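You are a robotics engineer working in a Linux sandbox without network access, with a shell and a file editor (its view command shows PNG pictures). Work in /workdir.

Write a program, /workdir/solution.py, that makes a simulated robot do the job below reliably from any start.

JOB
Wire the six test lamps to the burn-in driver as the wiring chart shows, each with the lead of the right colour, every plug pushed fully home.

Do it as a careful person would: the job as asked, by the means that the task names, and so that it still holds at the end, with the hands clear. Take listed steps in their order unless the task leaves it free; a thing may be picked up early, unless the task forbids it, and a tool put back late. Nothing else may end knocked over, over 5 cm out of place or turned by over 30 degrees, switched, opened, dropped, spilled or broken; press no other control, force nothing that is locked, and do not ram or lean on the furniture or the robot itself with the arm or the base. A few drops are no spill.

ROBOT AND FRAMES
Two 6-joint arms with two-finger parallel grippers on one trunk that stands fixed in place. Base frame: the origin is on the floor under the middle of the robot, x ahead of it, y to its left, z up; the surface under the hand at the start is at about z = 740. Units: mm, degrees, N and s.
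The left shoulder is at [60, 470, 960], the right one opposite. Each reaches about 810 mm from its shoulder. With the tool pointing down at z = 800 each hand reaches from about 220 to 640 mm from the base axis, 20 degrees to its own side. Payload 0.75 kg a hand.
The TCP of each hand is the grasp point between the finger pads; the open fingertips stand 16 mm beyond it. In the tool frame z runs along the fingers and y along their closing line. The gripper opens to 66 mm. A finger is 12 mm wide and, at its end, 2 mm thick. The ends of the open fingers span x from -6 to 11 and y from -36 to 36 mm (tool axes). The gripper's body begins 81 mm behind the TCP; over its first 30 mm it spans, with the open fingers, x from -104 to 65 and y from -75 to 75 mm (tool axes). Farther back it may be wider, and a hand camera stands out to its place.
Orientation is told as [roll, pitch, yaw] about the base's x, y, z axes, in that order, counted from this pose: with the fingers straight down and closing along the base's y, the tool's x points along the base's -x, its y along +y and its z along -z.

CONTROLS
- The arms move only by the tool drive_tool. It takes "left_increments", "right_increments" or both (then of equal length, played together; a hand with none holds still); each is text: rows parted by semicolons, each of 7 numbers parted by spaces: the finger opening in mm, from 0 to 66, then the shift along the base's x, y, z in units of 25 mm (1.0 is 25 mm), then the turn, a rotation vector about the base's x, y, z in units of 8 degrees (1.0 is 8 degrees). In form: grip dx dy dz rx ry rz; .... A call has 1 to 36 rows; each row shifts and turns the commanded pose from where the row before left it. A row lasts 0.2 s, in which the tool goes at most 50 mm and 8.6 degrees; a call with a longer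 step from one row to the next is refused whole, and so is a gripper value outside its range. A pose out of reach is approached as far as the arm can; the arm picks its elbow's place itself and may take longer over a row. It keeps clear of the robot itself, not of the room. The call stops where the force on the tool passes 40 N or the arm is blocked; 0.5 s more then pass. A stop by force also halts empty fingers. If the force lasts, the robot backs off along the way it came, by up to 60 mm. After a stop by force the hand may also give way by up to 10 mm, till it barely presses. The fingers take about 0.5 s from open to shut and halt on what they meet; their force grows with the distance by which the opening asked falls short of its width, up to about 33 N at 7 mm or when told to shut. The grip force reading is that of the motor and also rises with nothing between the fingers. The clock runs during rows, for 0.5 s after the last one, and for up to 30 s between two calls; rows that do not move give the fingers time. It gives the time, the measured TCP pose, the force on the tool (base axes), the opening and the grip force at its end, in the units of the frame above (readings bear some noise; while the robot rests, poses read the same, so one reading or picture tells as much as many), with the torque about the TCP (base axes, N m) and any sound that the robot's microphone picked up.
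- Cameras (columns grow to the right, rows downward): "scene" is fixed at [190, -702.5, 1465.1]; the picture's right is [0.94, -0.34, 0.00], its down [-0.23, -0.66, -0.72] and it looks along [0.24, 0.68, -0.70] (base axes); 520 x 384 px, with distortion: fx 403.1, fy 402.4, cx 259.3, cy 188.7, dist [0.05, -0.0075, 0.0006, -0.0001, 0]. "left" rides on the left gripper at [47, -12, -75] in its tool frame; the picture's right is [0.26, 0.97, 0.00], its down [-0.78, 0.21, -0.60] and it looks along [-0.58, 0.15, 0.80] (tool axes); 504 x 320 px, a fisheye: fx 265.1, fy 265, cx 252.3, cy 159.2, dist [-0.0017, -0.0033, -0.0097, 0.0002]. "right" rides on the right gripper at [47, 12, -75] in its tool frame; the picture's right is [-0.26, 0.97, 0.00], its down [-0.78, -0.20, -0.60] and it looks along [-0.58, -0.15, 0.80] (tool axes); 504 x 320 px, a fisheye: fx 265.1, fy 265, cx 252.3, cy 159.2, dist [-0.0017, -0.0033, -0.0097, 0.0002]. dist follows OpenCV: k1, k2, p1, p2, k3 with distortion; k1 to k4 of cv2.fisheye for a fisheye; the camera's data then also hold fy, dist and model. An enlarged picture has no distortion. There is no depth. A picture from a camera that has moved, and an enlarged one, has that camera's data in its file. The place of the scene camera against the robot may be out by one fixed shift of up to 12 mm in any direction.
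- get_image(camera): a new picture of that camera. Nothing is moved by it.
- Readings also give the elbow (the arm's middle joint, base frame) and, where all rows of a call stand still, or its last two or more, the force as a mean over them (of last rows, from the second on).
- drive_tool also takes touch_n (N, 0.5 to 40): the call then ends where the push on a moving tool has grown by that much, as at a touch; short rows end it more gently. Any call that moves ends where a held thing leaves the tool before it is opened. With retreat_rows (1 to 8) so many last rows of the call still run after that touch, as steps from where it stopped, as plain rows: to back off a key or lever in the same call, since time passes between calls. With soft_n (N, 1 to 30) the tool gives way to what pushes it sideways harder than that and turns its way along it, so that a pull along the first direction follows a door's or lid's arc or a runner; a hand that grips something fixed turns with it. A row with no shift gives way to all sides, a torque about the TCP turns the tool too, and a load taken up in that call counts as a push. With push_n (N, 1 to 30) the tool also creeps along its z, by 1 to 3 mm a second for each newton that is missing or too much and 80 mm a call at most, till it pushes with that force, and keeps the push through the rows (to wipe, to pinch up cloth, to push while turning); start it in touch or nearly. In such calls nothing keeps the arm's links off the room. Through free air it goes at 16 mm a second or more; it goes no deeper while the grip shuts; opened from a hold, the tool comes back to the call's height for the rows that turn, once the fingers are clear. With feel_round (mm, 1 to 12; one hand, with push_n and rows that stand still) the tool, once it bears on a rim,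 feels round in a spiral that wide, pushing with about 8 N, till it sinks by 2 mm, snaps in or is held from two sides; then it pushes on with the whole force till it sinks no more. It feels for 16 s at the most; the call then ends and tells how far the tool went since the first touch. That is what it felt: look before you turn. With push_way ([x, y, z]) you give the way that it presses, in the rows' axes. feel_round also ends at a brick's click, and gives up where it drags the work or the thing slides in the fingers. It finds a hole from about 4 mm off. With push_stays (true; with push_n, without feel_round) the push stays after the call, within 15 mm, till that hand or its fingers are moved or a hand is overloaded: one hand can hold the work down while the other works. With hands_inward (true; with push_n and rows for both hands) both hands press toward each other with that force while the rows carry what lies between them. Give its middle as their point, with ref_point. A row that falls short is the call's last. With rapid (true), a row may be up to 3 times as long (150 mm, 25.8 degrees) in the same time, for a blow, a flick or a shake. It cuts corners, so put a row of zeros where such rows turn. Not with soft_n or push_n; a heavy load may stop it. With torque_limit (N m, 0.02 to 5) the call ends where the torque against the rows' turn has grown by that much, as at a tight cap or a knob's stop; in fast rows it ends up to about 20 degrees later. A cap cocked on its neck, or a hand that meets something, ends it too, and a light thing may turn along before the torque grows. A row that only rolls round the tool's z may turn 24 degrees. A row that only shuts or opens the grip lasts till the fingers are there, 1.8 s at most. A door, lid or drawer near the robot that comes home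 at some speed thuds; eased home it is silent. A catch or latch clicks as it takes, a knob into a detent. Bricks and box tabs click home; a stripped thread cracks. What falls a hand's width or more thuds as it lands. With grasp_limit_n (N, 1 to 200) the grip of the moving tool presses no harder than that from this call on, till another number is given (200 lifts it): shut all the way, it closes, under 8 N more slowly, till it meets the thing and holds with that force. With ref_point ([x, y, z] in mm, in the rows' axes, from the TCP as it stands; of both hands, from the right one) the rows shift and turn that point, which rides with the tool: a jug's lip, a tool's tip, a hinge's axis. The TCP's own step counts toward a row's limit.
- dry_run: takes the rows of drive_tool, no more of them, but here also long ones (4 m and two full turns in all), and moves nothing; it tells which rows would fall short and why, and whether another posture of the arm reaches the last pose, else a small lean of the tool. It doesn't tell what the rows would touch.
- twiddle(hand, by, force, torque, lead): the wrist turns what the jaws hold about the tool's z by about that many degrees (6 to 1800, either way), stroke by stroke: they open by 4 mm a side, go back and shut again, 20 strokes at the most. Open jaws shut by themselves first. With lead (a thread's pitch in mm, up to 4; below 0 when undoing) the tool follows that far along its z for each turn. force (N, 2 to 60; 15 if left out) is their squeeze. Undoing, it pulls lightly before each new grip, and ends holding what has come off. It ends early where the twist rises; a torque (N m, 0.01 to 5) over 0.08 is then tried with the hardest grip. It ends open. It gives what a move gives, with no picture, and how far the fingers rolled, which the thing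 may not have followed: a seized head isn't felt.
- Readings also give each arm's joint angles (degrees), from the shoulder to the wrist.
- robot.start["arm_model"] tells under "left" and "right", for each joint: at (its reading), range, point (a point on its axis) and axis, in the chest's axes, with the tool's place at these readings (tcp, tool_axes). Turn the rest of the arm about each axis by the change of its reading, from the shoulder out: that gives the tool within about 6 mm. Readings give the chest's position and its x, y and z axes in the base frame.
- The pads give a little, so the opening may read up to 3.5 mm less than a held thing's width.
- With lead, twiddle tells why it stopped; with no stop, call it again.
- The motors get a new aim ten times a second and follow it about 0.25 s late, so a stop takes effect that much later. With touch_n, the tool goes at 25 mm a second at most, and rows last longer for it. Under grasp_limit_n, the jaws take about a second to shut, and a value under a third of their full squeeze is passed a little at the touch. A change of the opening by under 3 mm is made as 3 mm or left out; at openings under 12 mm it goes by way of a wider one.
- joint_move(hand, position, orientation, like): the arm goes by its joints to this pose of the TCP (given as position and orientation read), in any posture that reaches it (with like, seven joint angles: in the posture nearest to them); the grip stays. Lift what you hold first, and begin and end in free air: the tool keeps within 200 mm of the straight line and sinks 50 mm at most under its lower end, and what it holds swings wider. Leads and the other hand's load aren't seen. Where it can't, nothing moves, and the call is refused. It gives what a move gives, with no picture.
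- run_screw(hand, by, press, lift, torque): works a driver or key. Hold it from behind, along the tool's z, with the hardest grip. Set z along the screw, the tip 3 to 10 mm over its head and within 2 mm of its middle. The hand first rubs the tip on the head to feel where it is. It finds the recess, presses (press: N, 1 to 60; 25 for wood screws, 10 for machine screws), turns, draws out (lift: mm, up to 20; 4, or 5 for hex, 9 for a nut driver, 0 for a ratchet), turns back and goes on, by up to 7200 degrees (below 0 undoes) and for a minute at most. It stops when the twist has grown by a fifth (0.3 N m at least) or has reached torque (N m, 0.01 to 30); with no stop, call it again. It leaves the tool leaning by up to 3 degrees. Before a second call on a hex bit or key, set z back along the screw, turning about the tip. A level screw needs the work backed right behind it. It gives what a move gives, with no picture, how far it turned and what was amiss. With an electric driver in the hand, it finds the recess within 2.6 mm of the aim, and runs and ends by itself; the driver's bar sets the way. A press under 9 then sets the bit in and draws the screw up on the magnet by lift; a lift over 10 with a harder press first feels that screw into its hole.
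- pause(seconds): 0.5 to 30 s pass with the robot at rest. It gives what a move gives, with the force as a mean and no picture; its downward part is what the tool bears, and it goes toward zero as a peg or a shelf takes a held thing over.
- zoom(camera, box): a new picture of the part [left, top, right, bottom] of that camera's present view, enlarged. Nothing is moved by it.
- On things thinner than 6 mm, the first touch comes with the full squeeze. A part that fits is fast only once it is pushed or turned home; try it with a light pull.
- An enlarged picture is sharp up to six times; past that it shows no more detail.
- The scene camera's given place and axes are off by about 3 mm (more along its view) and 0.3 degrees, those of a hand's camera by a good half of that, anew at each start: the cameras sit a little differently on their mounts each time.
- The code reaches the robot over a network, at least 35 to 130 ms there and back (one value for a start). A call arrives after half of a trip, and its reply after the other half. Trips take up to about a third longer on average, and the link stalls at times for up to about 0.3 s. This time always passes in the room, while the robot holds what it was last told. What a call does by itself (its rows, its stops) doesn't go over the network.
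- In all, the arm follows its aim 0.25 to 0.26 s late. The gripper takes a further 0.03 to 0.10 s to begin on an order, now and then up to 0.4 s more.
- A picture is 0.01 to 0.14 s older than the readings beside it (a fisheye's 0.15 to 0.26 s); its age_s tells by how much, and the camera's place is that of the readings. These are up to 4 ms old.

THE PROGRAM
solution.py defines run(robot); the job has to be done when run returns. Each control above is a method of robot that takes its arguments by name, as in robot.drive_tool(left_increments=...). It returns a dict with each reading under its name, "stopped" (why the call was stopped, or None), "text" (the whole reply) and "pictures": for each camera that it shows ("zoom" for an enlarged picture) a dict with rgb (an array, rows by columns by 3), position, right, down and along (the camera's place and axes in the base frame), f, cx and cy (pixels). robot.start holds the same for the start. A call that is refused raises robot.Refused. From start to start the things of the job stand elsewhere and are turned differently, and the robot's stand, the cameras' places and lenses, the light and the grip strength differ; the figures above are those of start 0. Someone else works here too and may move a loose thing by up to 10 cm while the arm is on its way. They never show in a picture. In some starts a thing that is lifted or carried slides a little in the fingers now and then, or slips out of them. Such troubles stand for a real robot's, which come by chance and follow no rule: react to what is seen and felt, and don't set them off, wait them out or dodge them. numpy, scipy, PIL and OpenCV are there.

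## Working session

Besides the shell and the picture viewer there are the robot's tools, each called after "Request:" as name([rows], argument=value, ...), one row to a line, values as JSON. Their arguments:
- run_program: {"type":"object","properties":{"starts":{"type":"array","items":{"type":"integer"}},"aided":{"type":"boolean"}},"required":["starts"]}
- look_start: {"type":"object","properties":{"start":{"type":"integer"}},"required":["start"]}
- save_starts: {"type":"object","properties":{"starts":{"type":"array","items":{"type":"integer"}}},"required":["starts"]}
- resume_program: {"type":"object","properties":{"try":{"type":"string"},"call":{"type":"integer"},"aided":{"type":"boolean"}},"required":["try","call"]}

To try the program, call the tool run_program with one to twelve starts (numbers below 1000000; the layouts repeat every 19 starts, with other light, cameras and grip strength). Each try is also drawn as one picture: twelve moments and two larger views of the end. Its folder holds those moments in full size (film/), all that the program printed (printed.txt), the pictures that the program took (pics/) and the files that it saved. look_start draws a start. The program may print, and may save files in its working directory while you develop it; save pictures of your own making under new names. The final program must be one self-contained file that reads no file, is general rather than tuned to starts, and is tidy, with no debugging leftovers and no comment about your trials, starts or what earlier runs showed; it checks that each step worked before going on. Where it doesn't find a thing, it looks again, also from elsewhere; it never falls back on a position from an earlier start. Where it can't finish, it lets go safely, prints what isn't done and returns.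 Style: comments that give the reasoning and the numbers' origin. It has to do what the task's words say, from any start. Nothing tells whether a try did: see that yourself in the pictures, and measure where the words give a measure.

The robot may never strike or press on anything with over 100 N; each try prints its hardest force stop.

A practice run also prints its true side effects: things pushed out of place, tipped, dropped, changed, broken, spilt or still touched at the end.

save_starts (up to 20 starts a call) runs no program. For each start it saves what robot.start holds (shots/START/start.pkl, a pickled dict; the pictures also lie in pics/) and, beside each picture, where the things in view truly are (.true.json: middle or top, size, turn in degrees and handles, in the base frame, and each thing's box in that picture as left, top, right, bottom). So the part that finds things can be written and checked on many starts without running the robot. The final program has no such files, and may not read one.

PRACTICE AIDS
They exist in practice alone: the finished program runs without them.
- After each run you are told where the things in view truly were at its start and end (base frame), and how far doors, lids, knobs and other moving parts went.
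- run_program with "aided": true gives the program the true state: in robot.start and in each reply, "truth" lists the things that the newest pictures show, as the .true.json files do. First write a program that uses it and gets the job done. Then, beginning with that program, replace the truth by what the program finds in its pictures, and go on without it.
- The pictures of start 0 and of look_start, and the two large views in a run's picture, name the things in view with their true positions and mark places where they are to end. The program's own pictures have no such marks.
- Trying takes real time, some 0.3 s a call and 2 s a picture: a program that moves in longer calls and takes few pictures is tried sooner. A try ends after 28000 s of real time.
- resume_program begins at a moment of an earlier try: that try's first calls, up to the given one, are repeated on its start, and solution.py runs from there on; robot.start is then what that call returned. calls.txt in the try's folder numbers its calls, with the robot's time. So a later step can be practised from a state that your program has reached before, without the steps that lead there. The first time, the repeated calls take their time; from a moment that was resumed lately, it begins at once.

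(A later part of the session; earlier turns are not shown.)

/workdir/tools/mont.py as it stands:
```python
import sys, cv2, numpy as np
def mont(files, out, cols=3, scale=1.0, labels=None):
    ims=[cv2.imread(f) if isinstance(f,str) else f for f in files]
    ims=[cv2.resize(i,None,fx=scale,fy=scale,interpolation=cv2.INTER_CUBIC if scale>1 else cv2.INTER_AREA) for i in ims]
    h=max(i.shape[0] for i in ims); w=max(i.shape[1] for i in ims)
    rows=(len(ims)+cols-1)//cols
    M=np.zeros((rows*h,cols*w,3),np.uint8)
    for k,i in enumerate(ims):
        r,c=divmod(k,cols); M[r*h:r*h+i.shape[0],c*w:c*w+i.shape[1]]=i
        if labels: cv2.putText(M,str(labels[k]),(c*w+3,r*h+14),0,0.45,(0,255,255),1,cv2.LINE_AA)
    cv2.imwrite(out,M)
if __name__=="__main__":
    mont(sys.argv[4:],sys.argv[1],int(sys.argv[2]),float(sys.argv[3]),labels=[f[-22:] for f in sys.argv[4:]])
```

```bash
cd /workdir; ls -R runs; cut -c1-400 runs/002_start0/printed.txt | head -70; cat runs/002_start0/calls.txt | cut -c1-200; python3 tools/mont.py tmp/a.png 3 1 runs/002_start0/pics/*.png
```

```text
runs:
002_start0

runs/002_start0:
calls.txt
film
film.png
log.pkl
pics
printed.txt
solution.py

runs/002_start0/film:
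00_0s.png
01_0s.png
02_6s.png
03_6s.png
04_6s.png
05_11s.png
06_11s.png
07_18s.png
08_18s.png
09_18s.png
10_19s.png
11_19s.png

runs/002_start0/pics:
000_left.json
000_left.png
000_right.json
000_right.png
000_scene.json
000_scene.png
003_right.json
003_right.png
007_right.json
007_right.png
008_zoom.json
008_zoom.png
009_zoom.json
009_zoom.png
010_zoom.json
010_zoom.png
012_right.json
012_right.png
013_zoom.json
013_zoom.png
015_right.json
015_right.png
017_right.json
017_right.png
020_right.json
020_right.png
021_zoom.json
021_zoom.png
023_right.json
023_right.png
024_zoom.json
024_zoom.png
027_left.json
027_left.png
028_zoom.json
028_zoom.png
029_zoom.json
029_zoom.png
/workdir/runs/002_start0 3.13.15 (main, Aug  5 2026, 12:25:43) [GCC 15.3.0] 2
GO left [350. 300. 950.] [0, 0, 0] -> [350.1, 298.3, 949.0] [0.2, 0.7, -0.2] [13.0, -8.0, 1.3] [30.5, 0.3, 0.0, 111.5, 0.2, 69.0, 30.2] None [] 1.6
time_s: 1.6
left_position: [350.1, 298.3, 949.0]
left_orientation: [0.2, 0.7, -0.2]
left_contact_force: [13.0, -8.0, 1.3]
left_moment: [0.13, 0.31, 0.05]
left_gripper_width: 66.0
left_grip_force: 0.0
left_joint angles: [30.5, 0.3, 0.0, 111.5, 0.2, 69.0, 30.2]
left_elbow: [112.0, 439.1, 1260.1]
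right_position: [334.9, -114.9, 993.5]
right_orientation: [-0.8, 0.4, 0.2]
right_contact_force: [-2.7, -3.9, -2.4]
right_moment: [0.33, -0.11, -0.03]
right_gripper_width: 66.0
right_grip_force: 0.1
right_joint angles: [52.3, 19.0, 0.0, 77.0, -0.1, 84.9, 52.1]
right_elbow: [154.0, -348.0, 1223.9]
left joints allow a turn about the tool's z of: [200.0, -140.0]
chest position: [0.0, 0.1, 960.0]
chest axes: [[1.0, 0.0, 0.0], [0.0, 1.0, 0.0], [0.0, 0.0, 1.0]]
GO right [430. -60. 900.] [0, -25, 0] -> [427.4, -65.1, 900.5] [-0.3, -24.6, 0.4] [-10.2, -16.0, -0.4] [54.9, 32.6, 0.0, 76.5, -23.6, 58.6, 64.8] None [] 3.2
taken
dict_keys(['stopped', 'text', 'taken', 'truth', 'pictures'])
GO right [500. -60. 800.] [0, -25, 0] -> [494.2, -64.2, 798.8] [-0.1, -24.8, 0.3] [-14.0, -16.3, 3.6] [49.2, 49.3, 0.0, 66.5, -24.4, 50.1, 62.3] None [] 5.0
GO right [500. -60. 800.] [0, -25, 0] -> [494.7, -63.7, 798.7] [-0.1, -24.8, 0.3] [-14.4, -16.7, 4.6] [49.2, 49.3, 0.0, 66.4, -24.4, 50.1, 62.3] None [] 5.8
{'position': array([420.1, -52.4, 847.8]), 'right': array([0.228, 0.968, 0.105]), 'down': array([ 0.4562, -0.2015,  0.8668]), 'along': array([ 0.8601, -0.1497, -0.4875]), 'f': 462.5, 'cx': 198.0, 'cy': 293.8, 'age_s': 0.241, 'rgb': (504, 504, 3)} None
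1.74 times; it has an f, cx and cy of its own
{'position': array([420.1, -52.4, 847.8]), 'right': array([0.228, 0.968, 0.105]), 'down': array([ 0.4562, -0.2015,  0.8668]), 'along': array([ 0.8601, -0.1497, -0.4875]), 'f': 117.5, 'cx': 251.8, 'cy': 251.8, 'age_s': 0.228, 'rgb': (504, 504, 3)} None
{'position': array([420.1, -52.4, 847.8]), 'right': array([0.228, 0.968, 0.105]), 'down': array([ 0.4562, -0.2015,  0.8668]), 'along': array([ 0.8601, -0.1497, -0.4875]), 'f': 1513.1, 'cx': 13.3, 'cy': 447.1, 'age_s': 0.239, 'rgb': (504, 504, 3)} None
GO right [ 500. -290.  800.] [0, -25, 0] -> [493.6, -290.6, 791.5] [-0.2, -23.9, 0.4] [14.0, 7.5, -7.2] [27.0, 28.2, 0.0, 109.6, -27.7, 23.2, 50.3] None [] 8.5
{'position': array([ 419.7, -280.1,  841.9]), 'right': array([0.2284, 0.9684, 0.1005]), 'down': array([ 0.4703, -0.2001,  0.8595]), 'along': array([ 0.8525, -0.149 , -0.5011]), 'f': 462.5, 'cx': 198.0, 'cy': 293.8, 'age_s': 0.229, 'rgb': (504, 504, 3)} None
GO right [ 500. -290.  800.] [0, -25, 0] -> [493.6, -292.1, 791.7] [-0.1, -23.9, 0.4] [8.9, 4.3, -8.0] [26.8, 28.1, 0.0, 109.7, -27.7, 23.0, 50.2] None [] 9.8
GO right [ 500. -290.  800.] [0, -25, 0] -> [493.6, -292.1, 791.7] [-0.1, -23.9, 0.4] [9.8, 4.9, -9.1] [26.8, 28.1, 0.0, 109.7, -27.7, 23.0, 50.2] None [] 10.7
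GO right [ 398. -373.  790.] [0, -25, 11] -> [394.5, -372.0, 787.9] [0.7, -24.2, 11.1] [11.4, 4.7, -7.0] [17.4, 14.0, 0.0, 138.9, -31.6, 3.6, 37.2] None [] 12.5
{'position': array([ 319.2, -376.5,  837.8]), 'right': array([0.0373, 0.9926, 0.1155]), 'down': array([ 0.497 , -0.1187,  0.8596]), 'along': array([ 0.867 ,  0.0253, -0.4977]), 'f': 462.5, 'cx': 198.0, 'cy': 293.8, 'age_s': 0.235, 'rgb': (504, 504, 3)} None
GO right [ 398. -373.  790.] [0, 0, 60] -> [394.0, -374.5, 795.8] [1.5, -0.2, 59.4] [-13.4, -3.5, 2.9] [15.2, 19.3, 0.0, 120.1, 1.9, 41.5, -45.6] None [] 15.4
{'position': array([ 362. , -410.4,  871.9]), 'right': array([-0.7024,  0.7113,  0.0277]), 'down': array([0.585 , 0.5547, 0.5916]), 'along': array([ 0.4054,  0.4318, -0.8057]), 'f': 435.8, 'cx': 197.1, 'cy': 377.3, 'age_s': 0.25, 'rgb': (504, 504, 3)} None
GO left [500. 150. 800.] [0, -25, 0] -> [495.0, 154.3, 800.1] [0.2, -24.6, 0.1] [-12.5, 10.7, 4.4] [42.0, 38.0, 0.0, 88.3, -27.0, 38.2, 61.2] None [] 18.3
{'position': array([421.6, 140.5, 849.8]), 'right': array([-0.2342,  0.9664, -0.1067]), 'down': array([0.4564, 0.2062, 0.8655]), 'along': array([ 0.8584,  0.154 , -0.4893]), 'f': 460.4, 'cx': 316.4, 'cy': 294.1, 'age_s': 0.179, 'rgb': (504, 504, 3)} None
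{'position': array([ 190. , -702.5, 1465.1]), 'right': array([ 0.9416, -0.3367,  0.    ]), 'down': array([-0.2344, -0.6554, -0.718 ]), 'along': array([ 0.2417,  0.676 , -0.6961]), 'f': 778.8, 'cx': 86.2, 'cy': 113.5, 'age_s': 0.085, 'rgb': (385, 520, 3)} None
1 1.6 s drive_tool
2 3.2 s drive_tool
3 3.3 s get_image
4 5.0 s drive_tool
5 5.8 s drive_tool
6 5.9 s get_image
7 6.0 s zoom
8 6.1 s zoom
9 6.2 s zoom
10 8.5 s drive_tool
11 8.6 s get_image
12 8.7 s zoom
13 9.8 s drive_tool
14 9.9 s get_image
15 10.7 s drive_tool
16 10.8 s get_image
17 12.5 s drive_tool
18 12.6 s get_image
19 12.7 s zoom
20 15.4 s drive_tool
21 15.6 s get_image
22 15.7 s zoom
23 18.3 s drive_tool
24 18.4 s get_image
25 18.6 s zoom
26 18.7 s zoom
```

View /workdir/tmp/a.png

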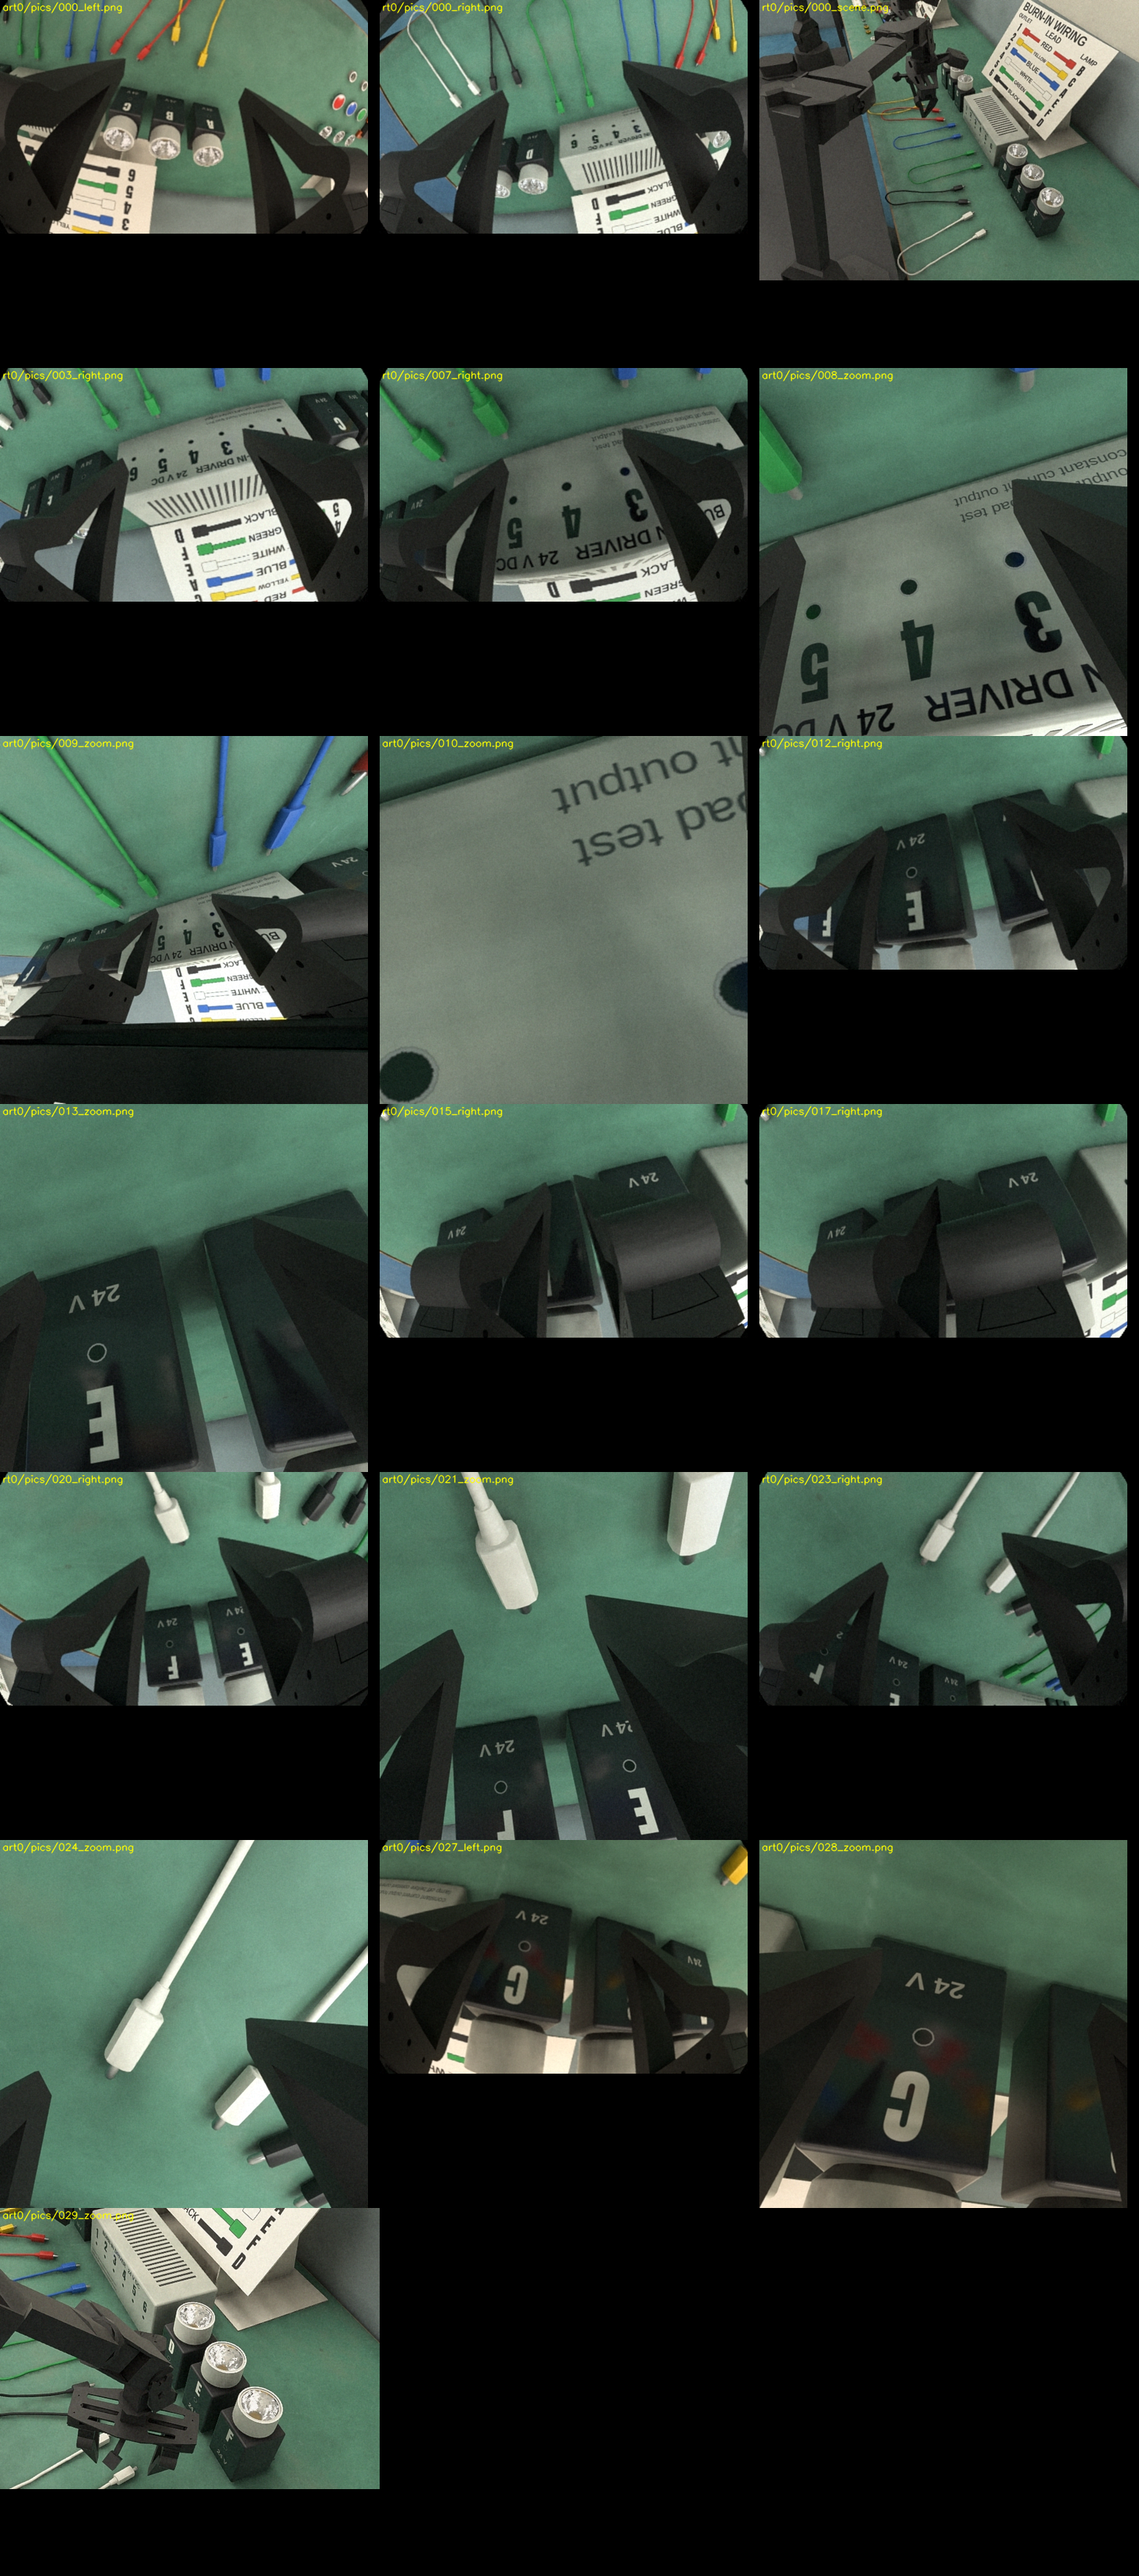

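```bash
cd /workdir; cat > tools/kin.py <<'E'
import numpy as np
from scipy.spatial.transform import Rotation as Rot
R0=np.diag([-1.,1,-1])
def rot(rpy): return Rot.from_euler('xyz',rpy,degrees=True).as_matrix()@R0
def rpy(R): return Rot.from_matrix(R@R0).as_euler('xyz',degrees=True)
J6=[0,1,3,4,5,6]
class Kin:
    def __init__(s,start,h):
        m=start['arm_model'][h]; c=np.array(start['chest position'])
        s.q0=np.array(m['at'])[J6]; s.P=np.array(m['point'])[J6]+c; s.A=np.array(m['axis'])[J6]; s.A/=np.linalg.norm(s.A,axis=1)[:,None]
        s.t=np.array(m['tcp'])+c; s.R=Rot.from_matrix(np.array(m['tool_axes']).T).as_matrix()
    def fk(s,q,jac=False):
        R=np.eye(3);t=np.zeros(3);ax=[];pt=[]
        for a,p,d in zip(s.A,s.P,np.radians(q-s.q0)):
            ax.append(R@a);pt.append(R@p+t)
            Rj=Rot.from_rotvec(a*d).as_matrix()
            t=t+R@(p-Rj@p);R=R@Rj
        p=R@s.t+t;Rt=R@s.R
        if not jac: return p,Rt
        J=np.array([np.r_[np.cross(a,p-o),a] for a,o in zip(ax,pt)]).T
        return p,Rt,J
    def ik(s,p,R,q):
        q=np.array(q,float)
        for i in range(50):
            pp,RR,J=s.fk(q,True)
            e=np.r_[p-pp,Rot.from_matrix(R@RR.T).as_rotvec()]
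            W=np.diag([1,1,1,200,200,200.]);J=W@J;e=W@e
            d=np.linalg.solve(J.T@J+1e-2*np.eye(6),J.T@e)
            d*=min(1,0.3/max(abs(d).max(),1e-9))
            q+=np.degrees(d)
            if abs(d).max()<1e-7:break
        return q
E
python3 - <<'E'
import sys,pickle,re; sys.path.insert(0,'tools')
from kin import *
np.set_printoptions(precision=2,suppress=True,linewidth=200)
st=pickle.load(open('shots/0/start.pkl','rb'))
log=[r for r in pickle.load(open('runs/002_start0/log.pkl','rb')) if 'time_s' in r]
cm=[('left',[350,300,950],[0,0,0]),('right',[430,-60,900],[0,-25,0]),('right',[500,-60,800],[0,-25,0]),('right',[500,-60,800],[0,-25,0])]+[('right',[500,-290,800],[0,-25,0])]*3+[('right',[398,-373,790],[0,-25,11]),('right',[398,-373,790],[0,0,60]),('left',[500,150,800],[0,-25,0])]
for (h,p,o),r in zip(cm,log):
    K=Kin(st,h); q=np.array(r[h+'_joint angles'])[J6]
    pp,RR,J=K.fk(q,True)
    qm=K.ik(np.array(r[h+'_position']),rot(r[h+'_orientation']),q)
    qc=K.ik(np.array(p,float),rot(o),q)
    tau=J.T@np.r_[np.array(r[h+'_contact_force'])/1000,r[h+'_moment']]
    print(h,pp-r[h+'_position'],'qc-qm',qc-qm,'tau',tau)
E
```

```text
left [-0.13  0.23 -0.44] qc-qm [-0.13 -0.67  0.61 -0.19 -0.64  0.14] tau [ 0.04 -0.28 -4.77  0.12 -2.71  0.05]
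right [ 0.51 -0.23  0.38] qc-qm [ 0.18  0.97 -1.48 -0.27  0.25  0.49] tau [-1.92  1.65  5.75  0.4   4.04  0.05]
right [ 0.01  0.28 -0.22] qc-qm [-0.12  1.3  -2.77  0.28  1.23 -0.48] tau [-1.58  1.65  5.85  0.44  4.28  0.07]
right [-0.14  0.19  0.45] qc-qm [-0.11  1.14 -2.49  0.23  1.11 -0.4 ] tau [-1.6   1.14  5.69  0.43  4.34  0.08]
right [-0.38  0.3  -0.2 ] qc-qm [-0.13 -0.6  -0.78 -0.5   0.45  0.45] tau [ 0.65  0.97 -4.18 -0.26 -2.09 -0.03]
right [0.28 0.64 0.12] qc-qm [ 0.11 -0.46 -0.99 -0.74  0.67  0.88] tau [ 0.31  1.93 -1.96 -0.09 -1.43  0.01]
right [0.28 0.64 0.12] qc-qm [ 0.11 -0.46 -0.99 -0.74  0.67  0.88] tau [ 0.44  2.27 -2.09 -0.1  -1.58 -0.02]
right [-0.09 -0.01 -0.5 ] qc-qm [  0.18  -0.11  -0.18 -14.82   0.23  15.03] tau [ 0.43  0.61 -3.7  -0.09 -1.24 -0.05]
right [0.31 0.08 0.26] qc-qm [ 0.75  1.01 -0.14 -1.84 -1.79  1.54] tau [0.02 0.96 5.06 0.07 2.47 0.08]
left [-0.01 -0.37  0.41] qc-qm [ 0.01  0.87 -1.55  0.01  0.2  -0.28] tau [-0.95  0.66  4.96  0.53  3.24  0.11]
```

```bash
cd /workdir; cat > tools/dev.py <<'E'
import numpy as np, pickle, os, sys, time
sys.path.insert(0,'/workdir/tools')
from kin import *
np.set_printoptions(precision=2,suppress=True,linewidth=200)
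class Dev:
    def __init__(s,robot,cmd=None):
        s.r=robot; s.log=[]; s.last=robot.start
        s.cmd={h:[np.array(robot.start[h+'_position']),rot(robot.start[h+'_orientation'])] for h in ('left','right')}
        if cmd: 
            for h,(p,o) in cmd.items(): s.cmd[h]=[np.array(p,float),rot(o)]
        s.g={h:66 for h in s.cmd}; s.t0=time.time()
    def go(s,h,p=None,o=None,g=None,step=30,d=None,wait=0,q=False,**k):
        p=s.cmd[h][0].copy() if p is None else np.array(p,float)
        if d is not None: p=p+d
        R=s.cmd[h][1] if o is None else (rot(o) if np.ndim(o)==1 else o)
        if g is not None: s.g[h]=g
        d=p-s.cmd[h][0]; w=Rot.from_matrix(R@s.cmd[h][1].T).as_rotvec(degrees=True)
        n=int(max(1,np.ceil(np.linalg.norm(d)/step),np.ceil(np.linalg.norm(w)/6)))
        row=' '.join('%.4f'%v for v in [s.g[h],*(d/n/25),*(w/n/8)])
        r=s.r.drive_tool(**{h+'_increments':';'.join([row]*n+['%g 0 0 0 0 0 0'%s.g[h]]*wait)},**k)
        s.cmd[h]=[p,R]; s.last=r
        if not q: print('GO',h[0],p,rpy(R),'->',r[h+'_position'],r[h+'_orientation'],'F',r[h+'_contact_force'],'g',r[h+'_gripper_width'],r[h+'_grip_force'],r['stopped'],r['time_s'])
        extra=[l for l in r['text'].split('\n') if not l.startswith(('left_','right_','chest','time_s')) and 'joints allow' not in l]
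        if extra: print('   ',extra)
        s.log.append(('go',h,p,R,r)); return r
    def img(s,c):
        r=s.r.get_image(camera=c); s.log.append(('img',c,r)); return r['pictures'][c]
    def zoom(s,c,b):
        r=s.r.zoom(camera=c,box=b); s.log.append(('zoom',c,r)); return r['pictures']['zoom']
    def end(s):
        pickle.dump(s.log,open('log.pkl','wb')); print('real',time.time()-s.t0)
E
cat > solution.py <<'E'
import sys; sys.path.insert(0,'/workdir/tools')
from dev import *
def run(robot):
    D=Dev(robot)
    D.go('left',[350,300,950],[0,0,0])
    D.go('right',[430,-60,900],[0,-25,0])
    D.go('right',[490,-60,810],[0,-25,0])
    D.img('right')
    for ax in range(3):
        for sg in [1]*8+[-1]*16+[1]*8:
            D.go('right',d=np.eye(3)[ax]*2*sg)
            D.img('right')
    for i in range(5):
        D.go('right',wait=5)
    D.end()
E
```

```text
(no output)
```

Request:
run_program(starts=[0])

```text
start 0: the program ran to its end; ended at 106 s after 201 calls; force stops 0; side effects: none; picture: runs/003_start0/film.png
truly, at the start (base frame, mm): red lead middle [332.0, 166.0, 745.0]; red plug middle [446.0, 146.0, 747.0], turned -117.0 degrees; red plug middle [445.0, 91.0, 747.0], turned -116.0 degrees; yellow lead middle [291.0, 231.0, 744.0]; yellow plug middle [430.0, 257.0, 747.0], turned -90.0 degrees; yellow plug middle [395.0, 195.0, 747.0], turned -84.0 degrees; blue lead middle [348.0, 21.0, 743.0]; blue plug middle [473.0, 45.0, 747.0], turned -93.0 degrees; blue plug middle [470.0, -15.0, 747.0], turned -93.0 degrees; white lead middle [271.0, -367.0, 743.0]; white plug middle [387.0, -314.0, 747.0], turned -79.0 degrees; white plug middle [398.0, -373.0, 747.0], turned -79.0 degrees; green lead middle [358.0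, -130.0, 743.0]; green plug middle [483.0, -102.0, 747.0], turned -91.0 degrees; green plug middle [480.0, -163.0, 747.0], turned -92.0 degrees; black lead middle [276.0, -220.0, 760.0]
truly, at the end (base frame, mm): red lead middle [332.0, 166.0, 745.0]; red plug middle [446.0, 146.0, 747.0], turned -117.0 degrees; red plug middle [445.0, 91.0, 747.0], turned -116.0 degrees; yellow lead middle [291.0, 231.0, 744.0]; yellow plug middle [430.0, 257.0, 747.0], turned -90.0 degrees; yellow plug middle [395.0, 195.0, 747.0], turned -84.0 degrees; blue lead middle [348.0, 21.0, 743.0]; blue plug middle [473.0, 45.0, 747.0], turned -93.0 degrees; blue plug middle [470.0, -15.0, 747.0], turned -93.0 degrees; white lead middle [271.0, -367.0, 743.0]; white plug middle [387.0, -314.0, 747.0], turned -79.0 degrees; white plug middle [398.0, -373.0, 747.0], turned -79.0 degrees; green lead middle [358.0, -130.0, 743.0]; green plug middle [483.0, -102.0, 747.0], turned -91.0 degrees; green plug middle [480.0, -163.0, 747.0], turned -92.0 degrees; black lead middle [276.0, -220.0, 760.0]
 4.1, 4.3] g 66.0 0.1 None 82.1
GO r [490. -60. 806.] [  0. -25.   0.] -> [489.3, -61.4, 810.8] [0.5, -25.2, 0.3] F [5.1, 5.5, 4.7] g 66.0 0.1 None 83.1
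GO r [490. -60. 804.] [  0. -25.   0.] -> [489.5, -61.4, 809.7] [0.4, -25.2, 0.3] F [3.3, 3.3, 5.2] g 66.0 0.1 None 84.0
GO r [490. -60. 802.] [  0. -25.   0.] -> [489.3, -61.5, 806.4] [0.4, -25.2, 0.3] F [1.2, 2.7, 5.0] g 66.0 0.1 None 85.0
GO r [490. -60. 800.] [  0. -25.   0.] -> [489.5, -61.4, 804.9] [0.4, -25.2, 0.4] F [4.3, 3.1, 4.3] g 66.0 0.1 None 85.9
GO r [490. -60. 798.] [  0. -25.   0.] -> [489.6, -61.5, 802.3] [0.4, -25.2, 0.4] F [3.0, 2.8, 4.4] g 66.0 0.1 None 86.9
GO r [490. -60. 796.] [  0. -25.   0.] -> [489.5, -61.4, 800.2] [0.4, -25.1, 0.4] F [1.0, 1.1, 5.3] g 66.0 0.1 None 87.8
GO r [490. -60. 794.] [  0. -25.   0.] -> [489.9, -61.1, 798.5] [0.5, -25.2, 0.4] F [4.3, 4.2, 5.2] g 66.0 0.1 None 88.8
GO r [490. -60. 796.] [  0. -25.   0.] -> [489.9, -61.1, 798.4] [0.5, -25.2, 0.4] F [0.5, -1.2, 2.9] g 66.0 0.1 None 89.7
GO r [490. -60. 798.] [  0. -25.   0.] -> [489.7, -61.4, 798.0] [0.4, -25.2, 0.4] F [5.3, 7.3, 1.4] g 66.0 0.1 None 90.7
GO r [490. -60. 800.] [  0. -25.   0.] -> [489.1, -61.9, 797.9] [0.3, -25.0, 0.4] F [1.5, 1.5, 0.9] g 66.0 0.0 None 91.6
GO r [490. -60. 802.] [  0. -25.   0.] -> [488.9, -62.1, 797.7] [0.2, -25.0, 0.4] F [7.6, 9.5, -2.0] g 66.0 0.0 None 92.6
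GO r [490. -60. 804.] [  0. -25.   0.] -> [488.0, -63.3, 797.3] [-0.2, -24.7, 0.6] F [1.9, 1.7, -0.3] g 66.0 0.2 None 93.5
GO r [490. -60. 806.] [  0. -25.   0.] -> [487.7, -63.6, 797.2] [-0.3, -24.6, 0.6] F [5.9, 7.1, -2.6] g 66.0 0.0 None 94.5
GO r [490. -60. 808.] [  0. -25.   0.] -> [487.1, -64.5, 796.9] [-0.6, -24.4, 0.7] F [0.0, 1.4, -3.3] g 66.0 0.0 None 95.4
GO r [490. -60. 810.] [  0. -25.   0.] -> [486.6, -64.9, 796.7] [-0.8, -24.2, 0.8] F [3.5, 4.1, -4.5] g 66.0 0.1 None 96.4
GO r [490. -60. 810.] [  0. -25.   0.] -> [486.7, -64.7, 796.5] [-0.8, -24.2, 0.9] F [2.7, 3.0, -4.2] g 66.0 0.1 None 98.3
GO r [490. -60. 810.] [  0. -25.   0.] -> [486.7, -64.7, 796.5] [-0.8, -24.2, 0.9] F [2.7, 3.9, -5.0] g 66.0 0.1 None 100.1
GO r [490. -60. 810.] [  0. -25.   0.] -> [486.7, -64.7, 796.5] [-0.8, -24.2, 0.9] F [2.6, 3.7, -3.9] g 66.0 0.1 None 102.0
GO r [490. -60. 810.] [  0. -25.   0.] -> [486.7, -64.7, 796.5] [-0.8, -24.2, 0.9] F [1.8, 3.8, -4.8] g 66.0 0.0 None 103.8
GO r [490. -60. 810.] [  0. -25.   0.] -> [486.7, -64.7, 796.5] [-0.8, -24.2, 0.9] F [2.8, 3.5, -4.1] g 66.0 0.1 None 105.6
real 114.03112840652466
```

```bash
cd /workdir; ls runs; cut -c1-150 runs/003*/printed.txt | sed 's/g 66.0.*//; s/\[ *-*0. -25. *-*0.\]//; s/GO r//'
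```

```text
002_start0
003_start0
GO l [350. 300. 950.] [0. 0. 0.] -> [350.5, 298.9, 949.1] [0.3, 1.0, 0.1] F [13.2, -8.0, 1.4] 
 [430. -60. 900.]  -> [427.3, -64.8, 900.3] [-0.4, -24.4, 0.5] F [-10.7, -16.3, -0.8] 
 [490. -60. 810.]  -> [484.3, -64.1, 809.6] [-0.2, -24.5, 0.3] F [-14.0, -15.6, 3.7] 
 [492. -60. 810.]  -> [487.0, -62.4, 809.1] [0.0, -24.8, 0.5] F [-14.6, -17.6, 3.3] 
 [494. -60. 810.]  -> [489.4, -63.1, 808.9] [0.0, -24.8, 0.6] F [-16.0, -17.1, 2.3] 
 [496. -60. 810.]  -> [492.7, -62.1, 809.6] [0.2, -24.9, 0.5] F [-15.9, -17.6, 1.2] 
 [498. -60. 810.]  -> [494.1, -61.7, 809.5] [0.2, -24.9, 0.5] F [-16.7, -19.1, 3.0] 
 [500. -60. 810.]  -> [495.7, -62.5, 809.2] [0.2, -24.9, 0.5] F [-16.5, -18.4, 2.8] 
 [502. -60. 810.]  -> [497.5, -61.7, 809.7] [0.1, -24.9, 0.6] F [-16.6, -18.8, 2.1] 
 [504. -60. 810.]  -> [500.2, -62.1, 809.0] [0.1, -24.9, 0.6] F [-16.3, -17.6, 1.8] 
 [506. -60. 810.]  -> [501.9, -61.9, 809.4] [0.1, -24.9, 0.6] F [-16.0, -18.7, 3.1] 
 [504. -60. 810.]  -> [501.9, -61.9, 809.4] [0.1, -24.9, 0.6] F [0.4, 0.8, 2.3] 
 [502. -60. 810.]  -> [500.7, -63.3, 807.3] [-0.1, -24.7, 0.5] F [8.9, 9.8, 2.6] 
 [500. -60. 810.]  -> [499.1, -63.1, 805.7] [-0.2, -24.6, 0.5] F [9.7, 11.0, 0.4] 
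 [498. -60. 810.]  -> [495.7, -63.9, 802.3] [-0.5, -24.4, 0.6] F [12.5, 12.5, 0.6] 
 [496. -60. 810.]  -> [494.3, -64.0, 800.8] [-0.6, -24.3, 0.7] F [12.0, 13.1, -1.1] 
 [494. -60. 810.]  -> [491.1, -65.4, 796.5] [-1.0, -24.0, 0.8] F [13.6, 16.0, -3.8] 
 [492. -60. 810.]  -> [488.8, -65.3, 794.7] [-1.1, -23.9, 0.9] F [16.4, 17.7, -4.1] 
 [490. -60. 810.]  -> [485.8, -67.1, 790.6] [-1.5, -23.6, 1.1] F [16.5, 18.9, -6.0] 
 [488. -60. 810.]  -> [484.9, -66.5, 790.6] [-1.5, -23.6, 1.1] F [16.5, 19.4, -5.7] 
 [486. -60. 810.]  -> [482.9, -65.9, 790.8] [-1.5, -23.7, 1.0] F [17.0, 19.7, -5.9] 
 [484. -60. 810.]  -> [480.6, -65.7, 790.9] [-1.5, -23.7, 1.0] F [16.4, 19.8, -6.8] 
 [482. -60. 810.]  -> [478.3, -66.4, 791.2] [-1.5, -23.7, 1.1] F [15.8, 18.6, -5.4] 
 [480. -60. 810.]  -> [477.1, -66.7, 791.9] [-1.5, -23.7, 1.1] F [16.1, 19.4, -6.1] 
 [478. -60. 810.]  -> [475.1, -66.8, 791.8] [-1.5, -23.7, 1.1] F [16.5, 18.9, -5.4] 
 [476. -60. 810.]  -> [472.1, -66.4, 791.5] [-1.5, -23.7, 1.1] F [15.3, 18.7, -6.7] 
 [474. -60. 810.]  -> [470.8, -66.5, 791.6] [-1.5, -23.7, 1.1] F [16.0, 19.6, -6.9] 
 [476. -60. 810.]  -> [470.7, -66.5, 791.6] [-1.5, -23.7, 1.1] F [7.5, 9.6, -5.1] 
 [478. -60. 810.]  -> [470.7, -66.4, 791.6] [-1.6, -23.7, 1.2] F [-3.1, -2.4, -6.2] 
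 [480. -60. 810.]  -> [473.0, -65.5, 794.2] [-1.3, -23.9, 1.2] F [-7.1, -8.6, -4.3] 
 [482. -60. 810.]  -> [476.1, -64.1, 797.5] [-1.0, -24.1, 1.0] F [-8.5, -10.0, -3.3] 
 [484. -60. 810.]  -> [477.7, -64.4, 798.3] [-0.9, -24.2, 1.0] F [-9.2, -11.0, -2.2] 
 [486. -60. 810.]  -> [480.4, -63.5, 801.7] [-0.6, -24.4, 0.8] F [-11.2, -12.7, -1.5] 
 [488. -60. 810.]  -> [482.8, -63.2, 804.0] [-0.4, -24.5, 0.7] F [-11.2, -13.8, 0.3] 
 [490. -60. 810.]  -> [485.8, -62.2, 807.2] [-0.1, -24.7, 0.7] F [-14.2, -15.7, 1.0] 
 [490. -58. 810.]  -> [487.5, -61.0, 810.0] [0.1, -24.9, 0.4] F [-15.8, -18.4, 1.6] 
 [490. -56. 810.]  -> [488.1, -60.3, 809.6] [0.1, -24.9, 0.4] F [-15.2, -17.9, 2.1] 
 [490. -54. 810.]  -> [488.8, -58.9, 810.4] [0.1, -24.9, 0.3] F [-14.6, -19.4, 2.2] 
 [490. -52. 810.]  -> [487.9, -56.7, 809.9] [0.0, -24.9, 0.4] F [-14.9, -18.9, 1.9] 
 [490. -50. 810.]  -> [487.7, -54.3, 809.9] [0.0, -24.9, 0.4] F [-14.5, -19.2, 3.0] 
 [490. -48. 810.]  -> [487.7, -52.5, 809.2] [0.0, -24.9, 0.5] F [-14.6, -20.3, 1.6] 
 [490. -46. 810.]  -> [487.6, -50.3, 808.9] [0.0, -24.9, 0.5] F [-15.7, -19.5, 2.5] 
 [490. -44. 810.]  -> [488.2, -48.4, 809.1] [0.1, -24.9, 0.4] F [-15.5, -20.1, 1.2] 
 [490. -46. 810.]  -> [487.8, -48.0, 808.9] [0.0, -24.9, 0.5] F [-0.3, 0.3, 2.3] 
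 [490. -48. 810.]  -> [487.0, -49.6, 806.4] [-0.1, -24.7, 0.5] F [7.9, 10.7, 1.3] 
 [490. -50. 810.]  -> [486.8, -52.2, 803.4] [-0.3, -24.5, 0.6] F [9.7, 12.8, 0.4] 
 [490. -52. 810.]  -> [486.4, -54.8, 800.4] [-0.5, -24.3, 0.6] F [11.2, 15.1, -1.5] 
 [490. -54. 810.]  -> [485.0, -58.3, 795.9] [-0.9, -24.0, 0.8] F [13.3, 17.2, -4.1] 
 [490. -56. 810.]  -> [484.5, -59.5, 794.1] [-1.1, -23.8, 1.0] F [14.8, 18.3, -5.3] 
 [490. -58. 810.]  -> [483.8, -63.0, 790.0] [-1.4, -23.6, 1.1] F [16.6, 20.7, -6.4] 
 [490. -60. 810.]  -> [483.7, -64.4, 790.1] [-1.4, -23.6, 1.2] F [16.6, 20.7, -6.1] 
 [490. -62. 810.]  -> [484.6, -66.3, 790.8] [-1.4, -23.7, 1.1] F [14.8, 20.2, -6.6] 
 [490. -64. 810.]  -> [484.3, -68.7, 791.1] [-1.4, -23.6, 1.0] F [15.4, 18.9, -6.1] 
 [490. -66. 810.]  -> [484.1, -70.3, 790.9] [-1.4, -23.6, 1.1] F [15.9, 19.2, -6.7] 
 [490. -68. 810.]  -> [484.6, -72.3, 791.5] [-1.4, -23.6, 1.0] F [15.5, 19.4, -6.2] 
 [490. -70. 810.]  -> [484.2, -74.2, 790.8] [-1.3, -23.7, 1.1] F [15.5, 19.3, -5.7] 
 [490. -72. 810.]  -> [484.1, -75.1, 790.7] [-1.4, -23.7, 1.2] F [15.5, 18.8, -6.3] 
 [490. -74. 810.]  -> [484.5, -77.6, 790.6] [-1.4, -23.6, 1.1] F [15.4, 18.0, -5.8] 
 [490. -76. 810.]  -> [484.0, -79.7, 790.5] [-1.4, -23.6, 1.2] F [15.9, 19.8, -6.7] 
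 [490. -74. 810.]  -> [484.0, -79.7, 790.4] [-1.4, -23.6, 1.2] F [4.5, 4.8, -7.4] 
 [490. -72. 810.]  -> [483.9, -80.0, 790.4] [-1.5, -23.6, 1.2] F [-4.4, -5.1, -6.3] 
 [490. -70. 810.]  -> [485.4, -77.9, 793.1] [-1.3, -23.8, 1.0] F [-6.1, -8.1, -5.3] 
 [490. -68. 810.]  -> [485.7, -75.6, 795.8] [-1.1, -24.0, 1.0] F [-7.4, -10.5, -4.6] 
 [490. -66. 810.]  -> [486.5, -73.1, 799.0] [-0.8, -24.2, 0.8] F [-8.8, -10.8, -2.3] 
 [490. -64. 810.]  -> [487.0, -69.6, 803.0] [-0.6, -24.5, 0.7] F [-11.2, -14.2, -0.1] 
 [490. -62. 810.]  -> [487.6, -67.5, 805.5] [-0.4, -24.6, 0.6] F [-12.7, -16.0, 0.1] 
 [490. -60. 810.]  -> [488.7, -64.5, 809.5] [0.0, -24.9, 0.4] F [-15.1, -18.2, 0.6] 
 [490. -60. 812.]  -> [488.7, -64.5, 810.0] [0.0, -24.8, 0.4] F [-13.5, -17.0, 1.6] 
 [490. -60. 814.]  -> [488.2, -64.1, 810.0] [-0.1, -24.8, 0.4] F [-4.4, -5.4, -0.1] 
 [490. -60. 816.]  -> [487.8, -64.7, 809.8] [-0.2, -24.6, 0.5] F [-7.3, -9.5, -0.7] 
 [490. -60. 818.]  -> [486.9, -65.6, 809.7] [-0.6, -24.4, 0.5] F [-9.5, -13.3, -0.7] 
 [490. -60. 820.]  -> [486.6, -65.8, 809.6] [-0.7, -24.2, 0.7] F [-6.6, -8.5, -3.7] 
 [490. -60. 822.]  -> [486.5, -66.1, 809.8] [-0.9, -24.1, 0.7] F [-7.3, -9.0, -3.5] 
 [490. -60. 824.]  -> [486.1, -66.5, 809.6] [-1.0, -24.0, 0.7] F [-5.2, -7.4, -3.8] 
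 [490. -60. 826.]  -> [485.5, -67.0, 809.9] [-1.2, -23.9, 0.8] F [-7.7, -9.7, -4.6] 
 [490. -60. 824.]  -> [485.5, -67.1, 809.8] [-1.2, -23.8, 0.8] F [-1.4, -1.4, -3.8] 
 [490. -60. 822.]  -> [485.2, -66.8, 809.9] [-1.2, -23.8, 0.8] F [-7.7, -9.2, -2.3] 
 [490. -60. 820.]  -> [485.8, -65.9, 810.2] [-0.9, -24.0, 0.8] F [-1.5, -2.7, -1.2] 
 [490. -60. 818.]  -> [486.4, -65.0, 810.7] [-0.7, -24.2, 0.7] F [-0.8, -2.0, 0.2] 
 [490. -60. 816.]  -> [486.7, -64.5, 810.8] [-0.6, -24.3, 0.7] F [-0.7, -0.8, 1.2] 
 [490. -60. 814.]  -> [487.4, -64.1, 811.0] [-0.3, -24.5, 0.6] F [1.5, 1.9, 2.8] 
 [490. -60. 812.]  -> [488.1, -63.0, 811.5] [0.0, -24.8, 0.5] F [2.7, 2.9, 3.6] 
 [490. -60. 810.]  -> [488.4, -62.5, 811.7] [0.1, -24.9, 0.5] F [1.5, 1.7, 3.5] 
 [490. -60. 808.]  -> [489.0, -61.9, 811.8] [0.4, -25.1, 0.3] F [3.5, 4.1, 4.3] 
 [490. -60. 806.]  -> [489.3, -61.4, 810.8] [0.5, -25.2, 0.3] F [5.1, 5.5, 4.7] 
 [490. -60. 804.]  -> [489.5, -61.4, 809.7] [0.4, -25.2, 0.3] F [3.3, 3.3, 5.2] 
 [490. -60. 802.]  -> [489.3, -61.5, 806.4] [0.4, -25.2, 0.3] F [1.2, 2.7, 5.0] 
 [490. -60. 800.]  -> [489.5, -61.4, 804.9] [0.4, -25.2, 0.4] F [4.3, 3.1, 4.3] 
 [490. -60. 798.]  -> [489.6, -61.5, 802.3] [0.4, -25.2, 0.4] F [3.0, 2.8, 4.4] 
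 [490. -60. 796.]  -> [489.5, -61.4, 800.2] [0.4, -25.1, 0.4] F [1.0, 1.1, 5.3] 
 [490. -60. 794.]  -> [489.9, -61.1, 798.5] [0.5, -25.2, 0.4] F [4.3, 4.2, 5.2] 
 [490. -60. 796.]  -> [489.9, -61.1, 798.4] [0.5, -25.2, 0.4] F [0.5, -1.2, 2.9] 
 [490. -60. 798.]  -> [489.7, -61.4, 798.0] [0.4, -25.2, 0.4] F [5.3, 7.3, 1.4] 
 [490. -60. 800.]  -> [489.1, -61.9, 797.9] [0.3, -25.0, 0.4] F [1.5, 1.5, 0.9] 
 [490. -60. 802.]  -> [488.9, -62.1, 797.7] [0.2, -25.0, 0.4] F [7.6, 9.5, -2.0] 
 [490. -60. 804.]  -> [488.0, -63.3, 797.3] [-0.2, -24.7, 0.6] F [1.9, 1.7, -0.3] 
 [490. -60. 806.]  -> [487.7, -63.6, 797.2] [-0.3, -24.6, 0.6] F [5.9, 7.1, -2.6] 
 [490. -60. 808.]  -> [487.1, -64.5, 796.9] [-0.6, -24.4, 0.7] F [0.0, 1.4, -3.3] 
 [490. -60. 810.]  -> [486.6, -64.9, 796.7] [-0.8, -24.2, 0.8] F [3.5, 4.1, -4.5] 
 [490. -60. 810.]  -> [486.7, -64.7, 796.5] [-0.8, -24.2, 0.9] F [2.7, 3.0, -4.2] 
 [490. -60. 810.]  -> [486.7, -64.7, 796.5] [-0.8, -24.2, 0.9] F [2.7, 3.9, -5.0] 
 [490. -60. 810.]  -> [486.7, -64.7, 796.5] [-0.8, -24.2, 0.9] F [2.6, 3.7, -3.9] 
 [490. -60. 810.]  -> [486.7, -64.7, 796.5] [-0.8, -24.2, 0.9] F [1.8, 3.8, -4.8] 
 [490. -60. 810.]  -> [486.7, -64.7, 796.5] [-0.8, -24.2, 0.9] F [2.8, 3.5, -4.1] 
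real 114.03112840652466
```

```bash
cd /workdir; cat > tools/plot.py <<'E'
import cv2, numpy as np
COL=[(200,0,0),(0,0,220),(0,150,0),(160,0,160),(0,140,200),(90,90,90)]
def plot(series,w=480,h=220,title='',dots=True,lines=True):
    im=np.full((h,w,3),255,np.uint8)
    S=[(np.arange(len(s)),np.array(s,float)) if not isinstance(s,tuple) else (np.array(s[0],float),np.array(s[1],float)) for s in series]
    x0=min(np.nanmin(s[0]) for s in S);x1=max(np.nanmax(s[0]) for s in S)+1e-9;y0=min(np.nanmin(s[1]) for s in S);y1=max(np.nanmax(s[1]) for s in S)+1e-9
    X=lambda x:45+(x-x0)/(x1-x0)*(w-55);Y=lambda y:h-18-(y-y0)/(y1-y0)*(h-36)
    for v in np.linspace(y0,y1,5):
        cv2.line(im,(45,int(Y(v))),(w-10,int(Y(v))),(225,225,225));cv2.putText(im,'%.4g'%v,(0,int(Y(v))+4),0,.35,(0,0,0),1,cv2.LINE_AA)
    for v in np.linspace(x0,x1,5): cv2.putText(im,'%.4g'%v,(int(X(v))-20,h-3),0,.35,(0,0,0),1,cv2.LINE_AA)
    for k,(x,y) in enumerate(S):
        ok=np.isfinite(y);P=np.c_[X(x[ok]),Y(y[ok])].round().astype(np.int32)
        if lines: cv2.polylines(im,[P],False,COL[k%6],1,cv2.LINE_AA)
        if dots:
            for p in P: cv2.circle(im,tuple(map(int,p)),1 if lines else 2,COL[k%6],-1)
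    cv2.putText(im,title,(50,12),0,.4,(0,0,0),1,cv2.LINE_AA)
    return im
E
python3 - <<'E'
import sys,pickle,re; sys.path.insert(0,'tools')
from kin import *; from plot import *; from mont import mont
st=pickle.load(open('shots/0/start.pkl','rb'))
log=[r for r in pickle.load(open('runs/003_start0/log.pkl','rb')) if r[0]=='go'][2:]
K=Kin(st,'right');QC=[];QM=[];T=[]
for _,h,p,R,r in log:
    q=np.array(r[h+'_joint angles'])[J6]
    QM.append(K.ik(np.array(r[h+'_position']),rot(r[h+'_orientation']),q)); QC.append(K.ik(p,R,q))
    J=K.fk(q,True)[2];T.append(J.T@np.r_[np.array(r[h+'_contact_force'])/1000,r[h+'_moment']])
QC=np.array(QC);QM=np.array(QM);T=np.array(T)
ims=[]
for j in range(6): ims+=[plot([QC[:,j],QM[:,j]],h=170,title=f'q{j}'),plot([QC[:,j]-QM[:,j]],h=170,title='err'),plot([T[:,j]],h=170,title='tau')]
mont(ims,'tmp/a.png',3)
E
```

```text
(no output)
```

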